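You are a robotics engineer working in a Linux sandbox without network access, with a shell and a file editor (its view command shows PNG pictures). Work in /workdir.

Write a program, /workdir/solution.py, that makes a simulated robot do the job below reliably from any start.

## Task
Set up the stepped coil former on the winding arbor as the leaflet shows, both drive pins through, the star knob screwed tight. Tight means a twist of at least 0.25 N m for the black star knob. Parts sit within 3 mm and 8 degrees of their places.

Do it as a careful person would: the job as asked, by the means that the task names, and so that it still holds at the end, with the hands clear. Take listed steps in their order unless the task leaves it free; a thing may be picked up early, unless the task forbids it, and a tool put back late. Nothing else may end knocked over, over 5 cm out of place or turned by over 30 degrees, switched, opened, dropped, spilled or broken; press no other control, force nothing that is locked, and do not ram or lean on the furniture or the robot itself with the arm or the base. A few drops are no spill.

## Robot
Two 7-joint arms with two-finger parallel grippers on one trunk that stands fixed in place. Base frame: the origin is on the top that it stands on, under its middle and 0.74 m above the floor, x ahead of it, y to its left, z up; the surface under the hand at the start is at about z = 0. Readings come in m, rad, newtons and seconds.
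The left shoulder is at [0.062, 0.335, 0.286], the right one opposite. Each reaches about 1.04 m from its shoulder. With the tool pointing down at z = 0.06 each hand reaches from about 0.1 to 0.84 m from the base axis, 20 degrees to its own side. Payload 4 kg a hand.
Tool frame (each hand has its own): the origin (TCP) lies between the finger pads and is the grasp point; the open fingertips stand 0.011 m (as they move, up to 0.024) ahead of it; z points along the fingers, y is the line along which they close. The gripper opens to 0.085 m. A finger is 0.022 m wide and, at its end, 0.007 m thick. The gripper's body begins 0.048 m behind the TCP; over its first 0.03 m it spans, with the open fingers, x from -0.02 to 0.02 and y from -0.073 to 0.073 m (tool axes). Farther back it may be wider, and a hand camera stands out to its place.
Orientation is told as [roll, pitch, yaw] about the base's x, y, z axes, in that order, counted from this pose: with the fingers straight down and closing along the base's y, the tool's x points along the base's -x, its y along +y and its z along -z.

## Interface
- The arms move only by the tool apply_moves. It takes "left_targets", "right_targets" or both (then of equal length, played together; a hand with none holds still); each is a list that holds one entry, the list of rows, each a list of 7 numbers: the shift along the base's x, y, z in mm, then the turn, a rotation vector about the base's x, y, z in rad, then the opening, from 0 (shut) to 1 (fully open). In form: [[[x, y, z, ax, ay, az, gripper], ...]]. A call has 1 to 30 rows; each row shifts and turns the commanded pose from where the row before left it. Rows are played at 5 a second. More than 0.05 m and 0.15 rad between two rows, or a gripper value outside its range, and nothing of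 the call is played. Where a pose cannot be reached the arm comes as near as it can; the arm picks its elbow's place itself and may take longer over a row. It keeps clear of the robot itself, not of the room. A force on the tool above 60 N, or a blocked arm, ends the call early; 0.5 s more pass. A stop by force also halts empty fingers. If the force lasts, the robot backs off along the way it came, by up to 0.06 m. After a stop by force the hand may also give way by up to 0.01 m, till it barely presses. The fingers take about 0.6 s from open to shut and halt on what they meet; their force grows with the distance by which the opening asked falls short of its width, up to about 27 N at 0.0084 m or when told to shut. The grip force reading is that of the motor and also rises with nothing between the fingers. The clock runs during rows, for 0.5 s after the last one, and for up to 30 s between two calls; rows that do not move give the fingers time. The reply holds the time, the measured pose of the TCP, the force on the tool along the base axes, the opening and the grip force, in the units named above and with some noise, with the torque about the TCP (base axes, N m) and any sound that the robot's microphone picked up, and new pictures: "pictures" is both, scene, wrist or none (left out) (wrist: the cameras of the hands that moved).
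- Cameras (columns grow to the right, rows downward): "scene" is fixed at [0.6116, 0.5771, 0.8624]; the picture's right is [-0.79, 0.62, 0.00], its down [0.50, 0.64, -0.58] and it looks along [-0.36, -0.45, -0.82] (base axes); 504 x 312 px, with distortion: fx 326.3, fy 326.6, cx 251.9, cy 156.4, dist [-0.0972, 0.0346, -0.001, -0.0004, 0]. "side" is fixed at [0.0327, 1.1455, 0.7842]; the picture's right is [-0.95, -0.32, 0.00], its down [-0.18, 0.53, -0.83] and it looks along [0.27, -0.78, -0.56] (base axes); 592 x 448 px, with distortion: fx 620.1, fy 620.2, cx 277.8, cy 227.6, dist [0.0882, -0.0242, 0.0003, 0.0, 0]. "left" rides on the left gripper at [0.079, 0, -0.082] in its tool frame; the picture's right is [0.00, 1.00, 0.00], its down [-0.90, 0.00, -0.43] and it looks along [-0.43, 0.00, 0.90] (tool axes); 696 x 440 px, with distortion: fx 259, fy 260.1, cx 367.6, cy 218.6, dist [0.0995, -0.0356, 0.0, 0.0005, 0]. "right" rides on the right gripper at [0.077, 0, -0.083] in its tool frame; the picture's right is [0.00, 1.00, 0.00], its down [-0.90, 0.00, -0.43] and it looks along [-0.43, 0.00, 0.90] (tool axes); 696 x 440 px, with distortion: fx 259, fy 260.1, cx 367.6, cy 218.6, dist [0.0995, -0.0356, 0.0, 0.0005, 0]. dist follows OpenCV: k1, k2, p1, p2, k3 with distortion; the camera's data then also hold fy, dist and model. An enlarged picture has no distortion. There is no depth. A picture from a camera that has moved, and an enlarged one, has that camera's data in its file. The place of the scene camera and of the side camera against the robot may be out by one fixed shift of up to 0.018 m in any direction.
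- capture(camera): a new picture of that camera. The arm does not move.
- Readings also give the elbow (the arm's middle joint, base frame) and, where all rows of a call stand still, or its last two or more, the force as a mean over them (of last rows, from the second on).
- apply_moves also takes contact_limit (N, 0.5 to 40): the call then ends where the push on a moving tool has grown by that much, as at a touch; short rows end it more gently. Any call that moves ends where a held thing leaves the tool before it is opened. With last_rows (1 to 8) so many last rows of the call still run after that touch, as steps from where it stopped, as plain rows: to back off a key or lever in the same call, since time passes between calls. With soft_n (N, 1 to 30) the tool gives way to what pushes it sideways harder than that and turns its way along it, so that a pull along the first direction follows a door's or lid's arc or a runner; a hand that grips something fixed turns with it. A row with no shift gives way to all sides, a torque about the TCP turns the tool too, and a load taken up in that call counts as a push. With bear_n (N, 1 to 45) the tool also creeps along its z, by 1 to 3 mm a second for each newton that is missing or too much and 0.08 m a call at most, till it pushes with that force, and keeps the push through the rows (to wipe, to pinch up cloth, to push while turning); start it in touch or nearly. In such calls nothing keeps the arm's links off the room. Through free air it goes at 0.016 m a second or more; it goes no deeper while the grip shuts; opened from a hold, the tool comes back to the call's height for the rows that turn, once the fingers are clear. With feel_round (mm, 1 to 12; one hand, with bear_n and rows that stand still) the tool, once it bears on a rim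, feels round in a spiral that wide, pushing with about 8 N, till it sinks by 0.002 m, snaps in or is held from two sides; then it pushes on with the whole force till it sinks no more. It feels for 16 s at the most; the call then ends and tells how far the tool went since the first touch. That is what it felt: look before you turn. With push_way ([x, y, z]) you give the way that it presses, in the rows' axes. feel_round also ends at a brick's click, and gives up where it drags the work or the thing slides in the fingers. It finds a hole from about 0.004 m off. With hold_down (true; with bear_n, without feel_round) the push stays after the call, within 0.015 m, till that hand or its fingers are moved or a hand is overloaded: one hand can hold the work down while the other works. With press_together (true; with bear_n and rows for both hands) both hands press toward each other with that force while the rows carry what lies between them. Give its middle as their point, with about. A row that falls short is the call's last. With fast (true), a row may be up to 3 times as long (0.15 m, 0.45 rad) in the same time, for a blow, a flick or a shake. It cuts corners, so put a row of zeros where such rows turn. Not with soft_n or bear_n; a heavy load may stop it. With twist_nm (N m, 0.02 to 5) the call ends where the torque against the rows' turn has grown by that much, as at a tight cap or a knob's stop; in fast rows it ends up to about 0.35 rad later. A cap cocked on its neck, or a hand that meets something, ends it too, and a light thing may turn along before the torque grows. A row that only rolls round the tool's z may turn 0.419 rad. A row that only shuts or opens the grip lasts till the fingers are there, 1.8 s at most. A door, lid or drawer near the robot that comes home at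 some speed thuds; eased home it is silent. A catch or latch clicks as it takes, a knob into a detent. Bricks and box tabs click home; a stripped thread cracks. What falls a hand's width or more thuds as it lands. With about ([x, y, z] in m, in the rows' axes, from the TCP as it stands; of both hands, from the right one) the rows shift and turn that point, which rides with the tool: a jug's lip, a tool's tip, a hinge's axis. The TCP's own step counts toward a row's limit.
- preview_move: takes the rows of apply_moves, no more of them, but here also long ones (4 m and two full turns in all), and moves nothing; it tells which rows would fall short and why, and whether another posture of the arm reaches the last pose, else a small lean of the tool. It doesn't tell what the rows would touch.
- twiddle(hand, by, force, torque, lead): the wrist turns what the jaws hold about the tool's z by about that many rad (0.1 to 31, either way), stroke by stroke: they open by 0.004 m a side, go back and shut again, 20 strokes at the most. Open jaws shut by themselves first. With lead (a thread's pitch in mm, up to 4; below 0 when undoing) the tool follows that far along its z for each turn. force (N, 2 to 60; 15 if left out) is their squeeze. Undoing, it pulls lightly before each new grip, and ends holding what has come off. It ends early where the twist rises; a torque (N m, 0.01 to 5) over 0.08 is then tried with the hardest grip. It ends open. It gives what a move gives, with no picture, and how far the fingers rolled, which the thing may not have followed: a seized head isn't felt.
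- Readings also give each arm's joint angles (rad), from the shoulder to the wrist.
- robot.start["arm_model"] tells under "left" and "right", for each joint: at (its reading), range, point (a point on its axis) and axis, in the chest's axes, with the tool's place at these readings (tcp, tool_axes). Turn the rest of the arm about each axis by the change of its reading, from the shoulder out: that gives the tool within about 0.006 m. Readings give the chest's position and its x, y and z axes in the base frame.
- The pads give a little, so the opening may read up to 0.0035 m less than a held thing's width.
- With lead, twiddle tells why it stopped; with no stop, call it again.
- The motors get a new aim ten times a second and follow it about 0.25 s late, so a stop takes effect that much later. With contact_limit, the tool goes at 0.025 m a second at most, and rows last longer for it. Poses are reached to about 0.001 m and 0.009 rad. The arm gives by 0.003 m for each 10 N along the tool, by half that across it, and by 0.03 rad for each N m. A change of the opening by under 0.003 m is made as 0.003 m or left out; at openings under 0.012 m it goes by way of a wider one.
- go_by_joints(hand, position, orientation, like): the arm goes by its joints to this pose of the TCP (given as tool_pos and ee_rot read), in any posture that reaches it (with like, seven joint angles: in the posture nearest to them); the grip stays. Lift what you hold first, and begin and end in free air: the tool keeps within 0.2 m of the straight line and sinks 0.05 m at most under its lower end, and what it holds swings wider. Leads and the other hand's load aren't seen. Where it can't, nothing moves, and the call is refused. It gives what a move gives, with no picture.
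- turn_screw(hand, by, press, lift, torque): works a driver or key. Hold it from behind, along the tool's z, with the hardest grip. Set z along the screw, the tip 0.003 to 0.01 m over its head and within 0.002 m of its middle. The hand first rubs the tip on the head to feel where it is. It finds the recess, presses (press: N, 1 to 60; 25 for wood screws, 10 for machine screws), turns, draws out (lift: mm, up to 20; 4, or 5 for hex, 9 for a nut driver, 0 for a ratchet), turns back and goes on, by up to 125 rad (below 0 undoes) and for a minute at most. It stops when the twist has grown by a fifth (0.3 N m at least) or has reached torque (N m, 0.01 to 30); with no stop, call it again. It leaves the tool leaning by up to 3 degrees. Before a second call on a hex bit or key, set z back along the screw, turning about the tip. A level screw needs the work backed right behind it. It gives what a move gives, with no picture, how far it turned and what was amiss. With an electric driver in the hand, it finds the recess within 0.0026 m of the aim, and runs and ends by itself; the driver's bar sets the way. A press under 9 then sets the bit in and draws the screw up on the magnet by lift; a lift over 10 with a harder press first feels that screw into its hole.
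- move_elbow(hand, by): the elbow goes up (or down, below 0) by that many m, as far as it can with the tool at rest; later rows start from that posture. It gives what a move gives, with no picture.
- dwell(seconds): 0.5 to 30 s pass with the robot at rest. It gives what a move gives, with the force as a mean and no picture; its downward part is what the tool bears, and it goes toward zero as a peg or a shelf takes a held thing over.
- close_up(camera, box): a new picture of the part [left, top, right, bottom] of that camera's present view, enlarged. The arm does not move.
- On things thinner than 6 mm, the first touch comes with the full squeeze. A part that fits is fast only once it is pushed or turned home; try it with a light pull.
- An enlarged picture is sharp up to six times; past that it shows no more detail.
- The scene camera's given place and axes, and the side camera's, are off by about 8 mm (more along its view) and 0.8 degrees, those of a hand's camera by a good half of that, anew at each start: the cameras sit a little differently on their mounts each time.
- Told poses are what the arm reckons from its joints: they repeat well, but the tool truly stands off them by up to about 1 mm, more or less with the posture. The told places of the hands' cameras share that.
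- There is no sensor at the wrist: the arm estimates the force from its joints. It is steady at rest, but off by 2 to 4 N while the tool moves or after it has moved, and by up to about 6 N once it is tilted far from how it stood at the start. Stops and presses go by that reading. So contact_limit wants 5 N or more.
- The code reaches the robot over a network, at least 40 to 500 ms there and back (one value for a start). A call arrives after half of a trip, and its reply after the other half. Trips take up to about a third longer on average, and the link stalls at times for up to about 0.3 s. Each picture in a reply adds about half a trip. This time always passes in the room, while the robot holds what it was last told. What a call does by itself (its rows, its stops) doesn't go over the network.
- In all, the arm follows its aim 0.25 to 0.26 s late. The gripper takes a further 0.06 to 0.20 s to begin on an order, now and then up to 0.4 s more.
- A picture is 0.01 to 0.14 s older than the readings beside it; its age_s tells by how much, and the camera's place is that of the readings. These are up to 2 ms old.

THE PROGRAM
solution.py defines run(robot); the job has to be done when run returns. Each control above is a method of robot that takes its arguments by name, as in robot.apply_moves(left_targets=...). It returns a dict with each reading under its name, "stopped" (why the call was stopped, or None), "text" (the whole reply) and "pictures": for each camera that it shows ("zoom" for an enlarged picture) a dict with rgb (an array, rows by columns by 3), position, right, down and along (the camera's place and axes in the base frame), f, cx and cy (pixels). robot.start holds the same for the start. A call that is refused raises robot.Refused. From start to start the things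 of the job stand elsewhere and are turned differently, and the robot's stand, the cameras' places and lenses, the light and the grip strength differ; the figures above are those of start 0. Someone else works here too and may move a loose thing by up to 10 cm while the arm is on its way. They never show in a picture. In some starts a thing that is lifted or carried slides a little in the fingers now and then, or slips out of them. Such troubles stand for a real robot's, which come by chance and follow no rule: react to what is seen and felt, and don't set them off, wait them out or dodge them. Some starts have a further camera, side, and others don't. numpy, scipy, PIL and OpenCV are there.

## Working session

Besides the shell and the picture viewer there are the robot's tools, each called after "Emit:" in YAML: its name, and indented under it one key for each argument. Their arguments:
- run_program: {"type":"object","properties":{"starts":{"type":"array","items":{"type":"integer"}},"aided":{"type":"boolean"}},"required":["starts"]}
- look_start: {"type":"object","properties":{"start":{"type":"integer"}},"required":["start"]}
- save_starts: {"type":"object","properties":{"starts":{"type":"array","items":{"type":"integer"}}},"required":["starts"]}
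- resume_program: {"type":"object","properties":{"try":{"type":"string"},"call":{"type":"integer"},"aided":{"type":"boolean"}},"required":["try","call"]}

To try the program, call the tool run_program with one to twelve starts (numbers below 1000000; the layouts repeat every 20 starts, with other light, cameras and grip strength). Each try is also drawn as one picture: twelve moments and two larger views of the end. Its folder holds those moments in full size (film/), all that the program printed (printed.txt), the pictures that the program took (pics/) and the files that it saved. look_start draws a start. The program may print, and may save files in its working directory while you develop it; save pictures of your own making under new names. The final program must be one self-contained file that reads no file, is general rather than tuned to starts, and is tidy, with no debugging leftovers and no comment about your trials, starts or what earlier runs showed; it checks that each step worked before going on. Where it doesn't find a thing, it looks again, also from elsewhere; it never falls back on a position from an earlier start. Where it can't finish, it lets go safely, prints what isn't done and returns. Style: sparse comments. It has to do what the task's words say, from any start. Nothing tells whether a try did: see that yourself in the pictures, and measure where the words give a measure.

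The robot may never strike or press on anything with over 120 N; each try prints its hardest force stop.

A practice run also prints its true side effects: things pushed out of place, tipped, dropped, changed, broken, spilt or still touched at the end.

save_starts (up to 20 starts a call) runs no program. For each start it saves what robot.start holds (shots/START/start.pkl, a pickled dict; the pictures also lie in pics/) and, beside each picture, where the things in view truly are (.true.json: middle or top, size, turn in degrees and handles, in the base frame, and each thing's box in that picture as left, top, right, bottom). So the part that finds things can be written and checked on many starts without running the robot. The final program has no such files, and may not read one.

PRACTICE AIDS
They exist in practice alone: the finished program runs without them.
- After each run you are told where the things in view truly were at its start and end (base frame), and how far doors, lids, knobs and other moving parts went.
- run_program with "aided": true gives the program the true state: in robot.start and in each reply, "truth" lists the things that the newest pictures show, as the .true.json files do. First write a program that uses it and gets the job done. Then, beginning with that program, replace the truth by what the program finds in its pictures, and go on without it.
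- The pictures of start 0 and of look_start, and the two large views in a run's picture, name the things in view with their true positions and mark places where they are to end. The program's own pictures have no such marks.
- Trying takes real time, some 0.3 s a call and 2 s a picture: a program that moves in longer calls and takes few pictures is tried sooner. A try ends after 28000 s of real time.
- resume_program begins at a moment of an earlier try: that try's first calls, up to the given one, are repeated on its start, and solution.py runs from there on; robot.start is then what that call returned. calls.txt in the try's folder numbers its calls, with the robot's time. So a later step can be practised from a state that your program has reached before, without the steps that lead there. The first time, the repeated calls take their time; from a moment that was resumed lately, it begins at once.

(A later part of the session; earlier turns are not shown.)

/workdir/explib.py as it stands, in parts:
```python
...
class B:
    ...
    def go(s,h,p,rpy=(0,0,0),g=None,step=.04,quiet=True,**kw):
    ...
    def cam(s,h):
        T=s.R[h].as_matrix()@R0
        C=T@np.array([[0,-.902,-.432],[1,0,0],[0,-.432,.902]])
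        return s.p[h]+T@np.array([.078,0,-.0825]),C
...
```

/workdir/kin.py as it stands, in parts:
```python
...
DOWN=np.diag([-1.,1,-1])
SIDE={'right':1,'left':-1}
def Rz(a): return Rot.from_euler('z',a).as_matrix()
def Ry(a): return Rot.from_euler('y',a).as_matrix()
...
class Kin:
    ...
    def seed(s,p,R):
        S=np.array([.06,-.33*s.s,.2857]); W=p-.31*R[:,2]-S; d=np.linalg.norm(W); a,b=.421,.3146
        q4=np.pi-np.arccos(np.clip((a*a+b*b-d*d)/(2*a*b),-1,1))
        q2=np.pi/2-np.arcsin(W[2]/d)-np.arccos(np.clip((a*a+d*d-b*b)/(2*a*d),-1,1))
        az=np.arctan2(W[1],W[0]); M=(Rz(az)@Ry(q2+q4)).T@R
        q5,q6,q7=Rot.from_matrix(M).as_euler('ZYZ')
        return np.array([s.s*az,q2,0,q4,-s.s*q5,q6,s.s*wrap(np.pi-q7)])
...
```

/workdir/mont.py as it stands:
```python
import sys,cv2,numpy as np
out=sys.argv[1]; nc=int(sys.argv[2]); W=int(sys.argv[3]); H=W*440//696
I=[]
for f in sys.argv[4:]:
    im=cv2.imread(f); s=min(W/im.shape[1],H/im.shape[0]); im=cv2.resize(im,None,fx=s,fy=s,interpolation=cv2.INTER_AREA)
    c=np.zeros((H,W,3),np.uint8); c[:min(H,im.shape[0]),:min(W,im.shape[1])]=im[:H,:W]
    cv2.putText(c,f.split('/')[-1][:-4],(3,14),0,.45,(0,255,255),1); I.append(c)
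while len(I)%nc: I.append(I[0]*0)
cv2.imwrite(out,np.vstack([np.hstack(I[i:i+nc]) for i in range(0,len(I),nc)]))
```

Emit:
run_program:
  starts: [0]
  aided: true

```text
start 0: the program ran to its end; ended at 79 s after 70 calls; force stops 0; side effects: none; picture: runs/005_start0/film.png
truly, at the start (base frame, m): large cheek plate middle [0.272, 0.289, 0.019], turned -98.0 degrees; large former block middle [0.396, -0.366, 0.007], turned 13.0 degrees; large cheek plate middle [0.382, 0.419, 0.019], turned -98.0 degrees; medium former block middle [0.459, 0.095, 0.007], turned 86.0 degrees; medium cheek plate middle [0.293, 0.432, 0.019], turned -98.0 degrees; small former block middle [0.098, -0.048, 0.007], turned 48.0 degrees; small cheek plate middle [0.361, 0.276, 0.019], turned -98.0 degrees; red-headed drive pin middle [0.401, -0.063, 0.046], turned -90.0 degrees; red-headed drive pin middle [0.4, -0.107, 0.046], turned -90.0 degrees; brass collar middle [0.18, 0.192, 0.008], turned 162.0 degrees; black star knob middle [0.074, -0.204, 0.012], turned 130.0 degrees; winding arbor middle [0.32, 0.09, 0.058], turned -90.0 degrees; coil former leaflet middle [0.608, 0.044, 0.133], turned -95.0 degrees; ribbed plywood board middle [0.327, 0.354, 0.008], turned -98.0 degrees; small blue-ended wire reel middle [0.645, 0.52, 0.031], turned -90.0 degrees; small black-ended wire reel middle [0.66, 0.62, 0.04], turned -90.0 degrees
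truly, at the end (base frame, m): large cheek plate middle [0.272, 0.289, 0.019], turned -98.0 degrees; large former block middle [0.396, -0.366, 0.007], turned 13.0 degrees; large cheek plate middle [0.382, 0.419, 0.019], turned -98.0 degrees; medium former block middle [0.459, 0.095, 0.007], turned 86.0 degrees; medium cheek plate middle [0.293, 0.432, 0.019], turned -98.0 degrees; small former block middle [0.098, -0.048, 0.007], turned 48.0 degrees; small cheek plate middle [0.361, 0.276, 0.019], turned -98.0 degrees; red-headed drive pin middle [0.401, -0.063, 0.046], turned -90.0 degrees; red-headed drive pin middle [0.4, -0.107, 0.046], turned -90.0 degrees; brass collar middle [0.18, 0.192, 0.008], turned 162.0 degrees; black star knob middle [0.074, -0.204, 0.012], turned 130.0 degrees; winding arbor middle [0.32, 0.09, 0.058], turned -90.0 degrees; coil former leaflet middle [0.608, 0.044, 0.133], turned -95.0 degrees; small green-ended wire reel middle [0.645, -0.43, 0.04], turned -90.0 degrees; ribbed plywood board middle [0.327, 0.354, 0.008], turned -98.0 degrees; small grey-ended wire reel middle [0.66, -0.33, 0.031], turned -90.0 degrees
0.0 rad; no clear posture reaches the last pose from here) [0.4s]
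mast 3.14 0.1 left: row 2 (row 2: the arm would meet the robot's body; short by 0.083 m and 0.0 rad; no clear posture reaches the last pose from here) [0.2s]
mast 3.14 0.2 left: row 2 (row 2: the arm would meet the robot's body; short by 0.05 m and 0.0 rad; no clear posture reaches the last pose from here) [0.2s]
mast 3.14 0.3 left: row 2 (row 2: the arm would meet the robot's body; short by 0.025 m and 0.0 rad; no clear posture reaches the last pose from here) [0.2s]
rbase 3.14 0.03 left: row 2 (row 2: the arm would meet the robot's body; short by 0.124 m and 0.0 rad; no clear posture reaches the last pose from here) [0.2s]
rbase 3.14 0.1 left: row 2 (row 2: the arm would meet the other arm; short by 0.125 m and 0.0 rad; no clear posture reaches the last pose from here) [0.2s]
rbase 3.14 0.2 left: row 2 (row 2: the arm would meet the other arm; short by 0.127 m and 0.0 rad; no clear posture reaches the last pose from here) [0.2s]
knob 3.14 left: row 2, 3 (row 2: the arm would meet the other arm; short by 0.027 m and 0.0 rad; no clear posture reaches the last pose from here; it does with the tool turned by [ [0.2s]
J left (0.25, 0.0, 0.2) dt 6.0 wall 2.2 [0.2496, -0.0001, 0.1995] [ 1.048  0.294  0.     1.881  0.     0.967 -1.407] [1.045, 0.293, 0.002, 1.885, -0.002, 0.96, -1.4] None ['stopped', 'text', 't', 'truth', 'pictures']
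mast 4.7 0.03 left: row 2 (row 2: the arm would meet the robot's body; short by 0.07 m and 0.0 rad; no clear posture reaches the last pose from here) [0.4s]
mast 4.7 0.1 left: row 2 (row 2: the arm would meet the robot's body; short by 0.052 m and 0.0 rad; no clear posture reaches the last pose from here; it does with the tool turned by [ [0.2s]
mast 4.7 0.2 left: row 2 (row 2: the arm would meet the robot's body; short by 0.027 m and 0.0 rad; no clear posture reaches the last pose from here; it does with the tool turned by [ [0.2s]
mast 4.7 0.3 every row is in reach [0.2s]
rbase 4.7 0.03 left: row 2 (row 2: the arm would meet the other arm; short by 0.113 m and 0.0 rad; no clear posture reaches the last pose from here) [0.2s]
rbase 4.7 0.1 left: row 2 (row 2: the arm would meet the other arm; short by 0.11 m and 0.0 rad; no clear posture reaches the last pose from here) [0.2s]
rbase 4.7 0.2 left: row 2 (row 2: the arm would meet the other arm; short by 0.119 m and 0.0 rad; no clear posture reaches the last pose from here) [0.2s]
knob 4.7 every row is in reach [0.1s]
```

```bash
cd /workdir; cat runs/005*/printed.txt | cut -c1-260 | grep -v "^left_\|^right_\|^chest"; cd runs/005*; python3 ../../mont.py ../../v/a.png 2 696 g0.png g1.png g2.png
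```

```text
J left (0.3, 0.5, 0.3) dt 14.3 wall 6.6 [0.2995, 0.5, 0.3] [-0.616 -0.013  0.     1.896 -0.     1.258  2.188] [-0.262, -0.023, 0.356, 1.906, 0.005, 1.257, 2.189] None ['stopped', 'text', 't', 'truth', 'pictures']
J right (0.32, 0, 0.25) dt 5.5 wall 2.8 [0.3197, 0.0001, 0.2502] [ 0.903  0.318  0.     1.663 -0.     1.16   0.668] [0.894, 0.319, -0.01, 1.663, 0.005, 1.159, 0.668] None ['stopped', 'text', 't', 'truth', 'pictures']
J right (0.32, 0, 0.25) dt 4.5 wall 2.0 [0.3202, -0.0001, 0.2495] [ 0.903  0.318  0.     1.663 -0.     1.16  -0.562] [0.906, 0.318, 0.012, 1.667, -0.009, 1.155, -0.55] None ['stopped', 'text', 't', 'truth', 'pictures']
J right (0.32, 0, 0.2) dt 8.9 wall 4.3 [0.32, 0.0004, 0.2001] [ 0.903  0.374  0.     1.758 -0.     1.009  2.238] [0.855, 0.379, -0.063, 1.756, 0.028, 1.009, 2.211] None ['stopped', 'text', 't', 'truth', 'pictures']
[0.295, 0.541, -0.908, 1.735, 0.475, 1.101, 1.784] 35.9
[0.635, 0.407, -0.37, 1.747, 0.171, 1.019, 2.073] t: 37.8
right hand out of reach, approached as far as the arm can: row 1
J right (0.4, -0.28, 0.2) dt 2.4 wall 1.2 [0.3999, -0.28, 0.1997] [0.146 0.217 0.    1.99  0.    0.935 2.646] [0.093, 0.222, -0.059, 1.986, 0.014, 0.935, 2.639] None ['stopped', 'text', 't', 'truth', 'pictures']
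own -0.5 0.03 right: row 2 (row 2: joint 4 at its end (1 is at the shoulder); short by 0.238 m and 0.0 rad; no clear posture reaches the last pose from here) [0.3s]
own -0.5 0.1 right: row 2 (row 2: joint 4 at its end (1 is at the shoulder); short by 0.207 m and 0.0 rad; no clear posture reaches the last pose from here) [0.2s]
own -0.5 0.16 right: row 2 (row 2: joint 4 at its end (1 is at the shoulder); short by 0.157 m and 0.0 rad; no clear posture reaches the last pose from here) [0.2s]
own -0.5 0.22 right: row 2 (row 2: the arm would meet the robot's body; short by 0.135 m and 0.0 rad; no clear posture reaches the last pose from here) [0.2s]
own -0.5 0.3 right: row 2 (row 2: the arm would meet the robot's body; short by 0.084 m and 0.0 rad; no clear posture reaches the last pose from here) [0.2s]
J right (0.4, -0.28, 0.2) dt 2.6 wall 1.0 [0.3999, -0.2799, 0.2] [ 0.146  0.217  0.     1.99  -0.     0.935  2.146] [0.155, 0.218, 0.014, 1.988, -0.003, 0.935, 2.154] None ['stopped', 'text', 't', 'truth', 'pictures']
own -1.0 0.03 right: row 2 (row 2: joint 4 at its end (1 is at the shoulder); short by 0.238 m and 0.0 rad; no clear posture reaches the last pose from here) [0.2s]
own -1.0 0.1 right: row 2 (row 2: joint 4 at its end (1 is at the shoulder); short by 0.207 m and 0.0 rad; no clear posture reaches the last pose from here) [0.2s]
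own -1.0 0.16 right: row 2 (row 2: joint 4 at its end (1 is at the shoulder); short by 0.157 m and 0.0 rad; no clear posture reaches the last pose from here) [0.2s]
own -1.0 0.22 right: row 2 (row 2: the arm would meet the robot's body; short by 0.118 m and 0.0 rad; no clear posture reaches the last pose from here) [0.2s]
own -1.0 0.3 right: row 2 (row 2: the arm would meet the robot's body; short by 0.098 m and 0.0 rad; no clear posture reaches the last pose from here) [0.2s]
J right (0.4, -0.28, 0.2) dt 2.9 wall 1.1 [0.3998, -0.2798, 0.1996] [0.146 0.217 0.    1.99  0.    0.935 1.576] [0.129, 0.222, -0.014, 1.988, 0.002, 0.935, 1.576] None ['stopped', 'text', 't', 'truth', 'pictures']
own -1.57 0.03 right: row 2 (row 2: joint 4 at its end (1 is at the shoulder); short by 0.238 m and 0.0 rad; no clear posture reaches the last pose from here) [0.3s]
own -1.57 0.1 right: row 2 (row 2: joint 4 at its end (1 is at the shoulder); short by 0.207 m and 0.0 rad; no clear posture reaches the last pose from here) [0.2s]
own -1.57 0.16 right: row 2 (row 2: joint 4 at its end (1 is at the shoulder); short by 0.157 m and 0.0 rad; no clear posture reaches the last pose from here) [0.2s]
own -1.57 0.22 right: row 2 (row 2: the arm would meet the robot's body; short by 0.129 m and 0.0 rad; no clear posture reaches the last pose from here) [0.2s]
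own -1.57 0.3 right: row 2 (row 2: the arm would meet the robot's body; short by 0.109 m and 0.0 rad; no clear posture reaches the last pose from here) [0.2s]
J right (0.4, -0.28, 0.2) dt 5.8 wall 2.4 [0.3998, -0.28, 0.1999] [ 0.146  0.217  0.     1.99  -0.     0.935  0.006] [0.157, 0.216, 0.019, 1.991, -0.007, 0.932, 0.016] None ['stopped', 'text', 't', 'truth', 'pictures']
own -3.14 0.03 right: row 2 (row 2: joint 4 at its end (1 is at the shoulder); short by 0.236 m and 0.0 rad; no clear posture reaches the last pose from here) [0.4s]
own -3.14 0.1 right: row 2 (row 2: joint 4 at its end (1 is at the shoulder); short by 0.206 m and 0.0 rad; no clear posture reaches the last pose from here) [0.2s]
own -3.14 0.16 right: row 2 (row 2: joint 4 at its end (1 is at the shoulder); short by 0.155 m and 0.0 rad; no clear posture reaches the last pose from here) [0.2s]
own -3.14 0.22 right: row 2 (row 2: the arm would meet the robot's body; short by 0.107 m and 0.0 rad; no clear posture reaches the last pose from here) [0.2s]
own -3.14 0.3 right: row 2 (row 2: the arm would meet the robot's body; short by 0.061 m and 0.0 rad; no clear posture reaches the last pose from here) [0.2s]
J right (0.33, -0.38, 0.3) dt 6.3 wall 2.6 [0.3298, -0.3797, 0.2994] [-0.183 -0.059  0.     1.94   0.     1.261  1.755] [-0.119, -0.061, 0.061, 1.944, 0.005, 1.257, 1.752] None ['stopped', 'text', 't', 'truth', 'pictures']
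J left (0.25, 0.0, 0.2) dt 3.9 wall 2.0 [0.2496, 0.0, 0.1994] [1.048 0.294 0.    1.881 0.    0.967 2.793] [0.997, 0.297, -0.063, 1.881, 0.023, 0.963, 2.772] None ['stopped', 'text', 't', 'truth', 'pictures']
mast 0.5 0.03 left: row 2 (row 2: the arm would meet the robot's body; short by 0.085 m and 0.0 rad; no clear posture reaches the last pose from here) [0.3s]
mast 0.5 0.1 left: row 2 (row 2: the arm would meet the robot's body; short by 0.06 m and 0.0 rad; no clear posture reaches the last pose from here) [0.2s]
mast 0.5 0.2 left: row 2 (row 2: the arm would meet the robot's body; short by 0.035 m and 0.0 rad; no clear posture reaches the last pose from here; it does with the tool turned by [ [0.2s]
mast 0.5 0.3 left: row 2 (row 2: the arm would meet the robot's body; short by 0.01 m and 0.0 rad; no clear posture reaches the last pose from here; it does with the tool turned by [- [0.2s]
rbase 0.5 0.03 left: row 2 (row 2: the arm would meet the robot's body; short by 0.13 m and 0.0 rad; no clear posture reaches the last pose from here) [0.2s]
rbase 0.5 0.1 left: row 2 (row 2: the arm would meet the robot's body; short by 0.13 m and 0.0 rad; no clear posture reaches the last pose from here) [0.2s]
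rbase 0.5 0.2 left: row 2 (row 2: the arm would meet the other arm; short by 0.134 m and 0.0 rad; no clear posture reaches the last pose from here) [0.2s]
knob 0.5 every row is in reach [0.1s]
J left (0.25, 0.0, 0.2) dt 4.7 wall 1.8 [0.2499, 0.0, 0.1997] [1.048 0.294 0.    1.881 0.    0.967 1.723] [1.038, 0.297, -0.007, 1.88, 0.0, 0.969, 1.726] None ['stopped', 'text', 't', 'truth', 'pictures']
mast 1.57 0.03 left: row 2 (row 2: the arm would meet the robot's body; short by 0.086 m and 0.0 rad; no clear posture reaches the last pose from here) [0.4s]
mast 1.57 0.1 left: row 2 (row 2: the arm would meet the robot's body; short by 0.067 m and 0.0 rad; no clear posture reaches the last pose from here) [0.2s]
mast 1.57 0.2 left: row 2 (row 2: the arm would meet the robot's body; short by 0.042 m and 0.0 rad; no clear posture reaches the last pose from here; it does with the tool turned by [ [0.2s]
mast 1.57 0.3 left: row 2 (row 2: the arm would meet the robot's body; short by 0.017 m and 0.0 rad; no clear posture reaches the last pose from here; it does with the tool turned by [ [0.2s]
rbase 1.57 0.03 left: row 2 (row 2: the arm would meet the robot's body; short by 0.136 m and 0.0 rad; no clear posture reaches the last pose from here) [0.2s]
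rbase 1.57 0.1 left: row 2 (row 2: the arm would meet the other arm; short by 0.145 m and 0.0 rad; no clear posture reaches the last pose from here) [0.2s]
rbase 1.57 0.2 left: row 2 (row 2: the arm would meet the other arm; short by 0.137 m and 0.0 rad; no clear posture reaches the last pose from here) [0.2s]
knob 1.57 every row is in reach [0.1s]
J left (0.25, 0.0, 0.2) dt 6.0 wall 2.2 [0.2501, 0.0002, 0.1993] [1.048 0.294 0.    1.881 0.    0.967 0.153] [1.04, 0.297, -0.002, 1.88, -0.003, 0.967, 0.168] None ['stopped', 'text', 't', 'truth', 'pictures']
mast 3.14 0.03 left: row 2 (row 2: the arm would meet the robot's body; short by 0.108 m and 0.0 rad; no clear posture reaches the last pose from here) [0.4s]
mast 3.14 0.1 left: row 2 (row 2: the arm would meet the robot's body; short by 0.083 m and 0.0 rad; no clear posture reaches the last pose from here) [0.2s]
mast 3.14 0.2 left: row 2 (row 2: the arm would meet the robot's body; short by 0.05 m and 0.0 rad; no clear posture reaches the last pose from here) [0.2s]
mast 3.14 0.3 left: row 2 (row 2: the arm would meet the robot's body; short by 0.025 m and 0.0 rad; no clear posture reaches the last pose from here) [0.2s]
rbase 3.14 0.03 left: row 2 (row 2: the arm would meet the robot's body; short by 0.124 m and 0.0 rad; no clear posture reaches the last pose from here) [0.2s]
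rbase 3.14 0.1 left: row 2 (row 2: the arm would meet the other arm; short by 0.125 m and 0.0 rad; no clear posture reaches the last pose from here) [0.2s]
rbase 3.14 0.2 left: row 2 (row 2: the arm would meet the other arm; short by 0.127 m and 0.0 rad; no clear posture reaches the last pose from here) [0.2s]
knob 3.14 left: row 2, 3 (row 2: the arm would meet the other arm; short by 0.027 m and 0.0 rad; no clear posture reaches the last pose from here; it does with the tool turned by [ [0.2s]
J left (0.25, 0.0, 0.2) dt 6.0 wall 2.2 [0.2496, -0.0001, 0.1995] [ 1.048  0.294  0.     1.881  0.     0.967 -1.407] [1.045, 0.293, 0.002, 1.885, -0.002, 0.96, -1.4] None ['stopped', 'text', 't', 'truth', 'pictures']
mast 4.7 0.03 left: row 2 (row 2: the arm would meet the robot's body; short by 0.07 m and 0.0 rad; no clear posture reaches the last pose from here) [0.4s]
mast 4.7 0.1 left: row 2 (row 2: the arm would meet the robot's body; short by 0.052 m and 0.0 rad; no clear posture reaches the last pose from here; it does with the tool turned by [ [0.2s]
mast 4.7 0.2 left: row 2 (row 2: the arm would meet the robot's body; short by 0.027 m and 0.0 rad; no clear posture reaches the last pose from here; it does with the tool turned by [ [0.2s]
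mast 4.7 0.3 every row is in reach [0.2s]
rbase 4.7 0.03 left: row 2 (row 2: the arm would meet the other arm; short by 0.113 m and 0.0 rad; no clear posture reaches the last pose from here) [0.2s]
rbase 4.7 0.1 left: row 2 (row 2: the arm would meet the other arm; short by 0.11 m and 0.0 rad; no clear posture reaches the last pose from here) [0.2s]
rbase 4.7 0.2 left: row 2 (row 2: the arm would meet the other arm; short by 0.119 m and 0.0 rad; no clear posture reaches the last pose from here) [0.2s]
knob 4.7 every row is in reach [0.1s]
```

View /workdir/v/a.png

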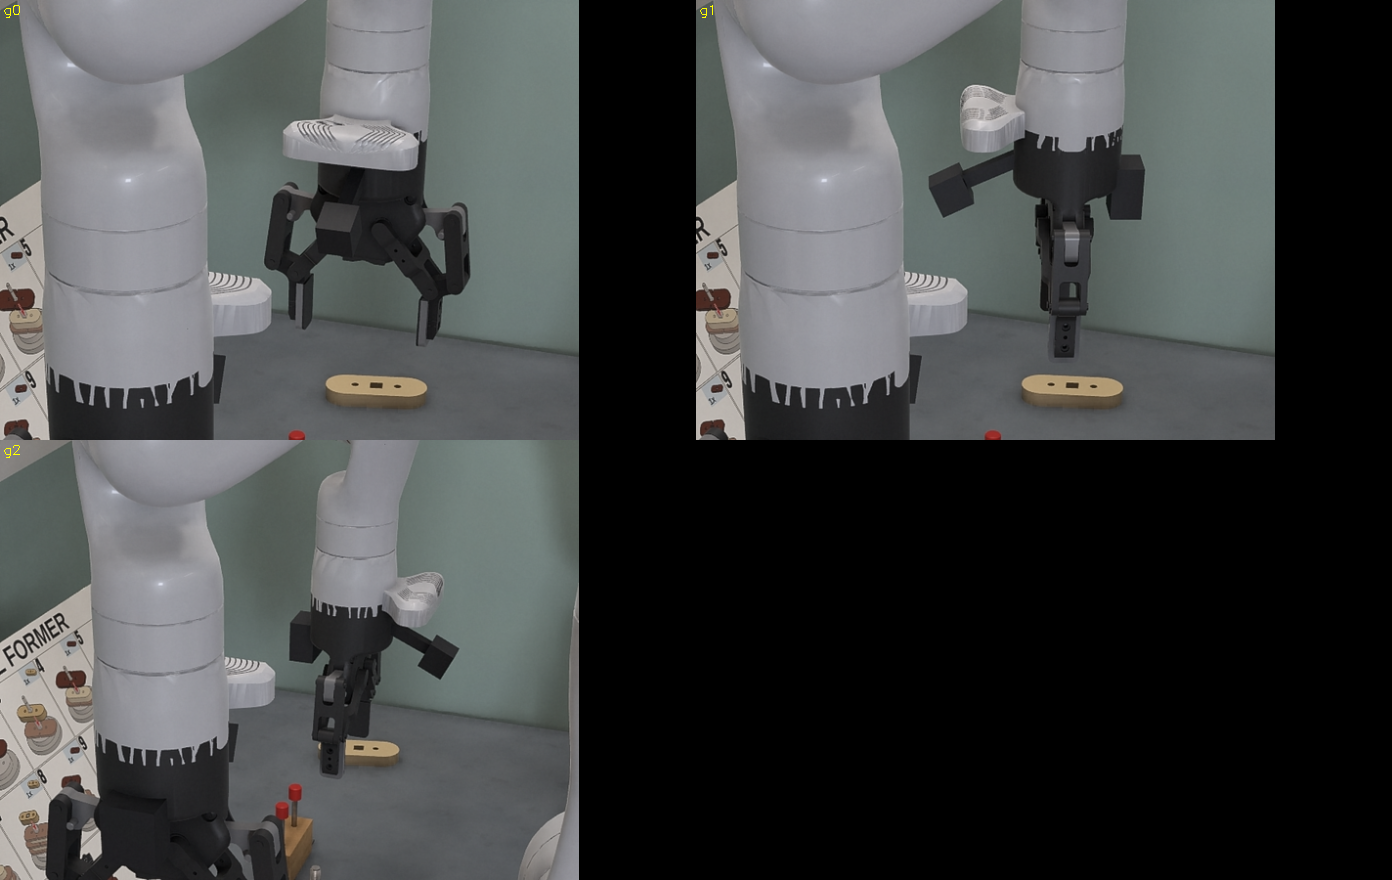

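```bash
cd /workdir; cat explib.py kin.py > solution.py; cat >> solution.py <<'E'
def pose(yaw,pitch=0): return Rz(yaw)@Ry(pitch)@DOWN
def run(robot):
    K={h:Kin(robot.start,h) for h in SIDE}; b=B(robot); out={}; truth={}
    def note(r):
        for t in r.get('truth',[]): truth[(t['name'],tuple(t['centre']))]=t
    note(robot.start)
    def J(h,p,yaw):
        R=pose(yaw); q=K[h].seed(np.array(p),R)
        try: r=robot.go_by_joints(hand=h,position=list(p),orientation=[0,0,yaw],like=q.tolist())
        except robot.Refused as e: print('refused',h,p,e); return False
        b.last=r; b.p[h]=np.array(p); b.R[h]=Rot.from_euler('z',yaw)
        if r['stopped']: print(r['stopped'])
        return True
    def full(h,n):
        r=robot.capture(camera=h); note(r); out[n]=r['pictures'][h]; out[n]['hand']=h; out[n]['truth']=r['truth']
    def zoom(h,P,rad,n):
        c,C=b.cam(h); q=C.T@(np.array(P)-c)
        u,v=367.6+259*q[0]/q[2],218.6+260*q[1]/q[2]; k=259*rad/q[2]
        r=robot.close_up(camera=h,box=[int(max(0,u-k)),int(max(0,v-k)),int(min(696,u+k)),int(min(440,v+k))])
        out[n]=r['pictures']['zoom']; out[n]['hand']=h; out[n]['truth']=r['truth']
    def T(n): return [np.array(t['centre']) for t in truth.values() if n in t['name']]
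    b.go('left',(.33,max(.3,b.p['left'][1]),.33)); J('left',(.33,.27,.33),1.57); full('left','s0')
    J('right',(.33,-.3,.33),-1.57); full('right','s1')
    J('left',(.33,.45,.33),1.57)
    J('right',(.33,0,.33),-1.57); full('right','s2')
    A=T('arbor')[0]*[1,1,0]
    for h,sg in (('right',-1),('left',1)):
        for k,yaw in enumerate((.3,1.57,2.9)):
            yaw*=sg
            J(h,A+[0,0,.16],yaw); zoom(h,A+[0,0,.02],.075,f'a{h}{k}')
        if h=='right':
            P=np.mean(T('pin'),0)*[1,1,0]; J(h,P+[0,0,.17],-3.14); zoom(h,P+[0,0,.07],.06,'pins')
            for n in ('knob','collar','medium former'):
                P=T(n)[0]; d=P[:2]-[.06,-.33]
                if np.linalg.norm(d)>.22 and P[0]>.15 and P[0]<A[0]+.12:
                    J(h,P*[1,1,0]+[0,0,.15],np.arctan2(d[1],d[0])-1.57); zoom(h,P,.065,n[:6])
            J(h,(.33,-.35,.3),-1.57)
        else:
            P=T('small cheek')[0]; J(h,P*[1,1,0]+[0,0,.16],1.57); zoom(h,P,.075,'plate')
    out['truth']=list(truth.values())
    pickle.dump(out,open('data.pkl','wb'))
E
```

```text
(no output)
```

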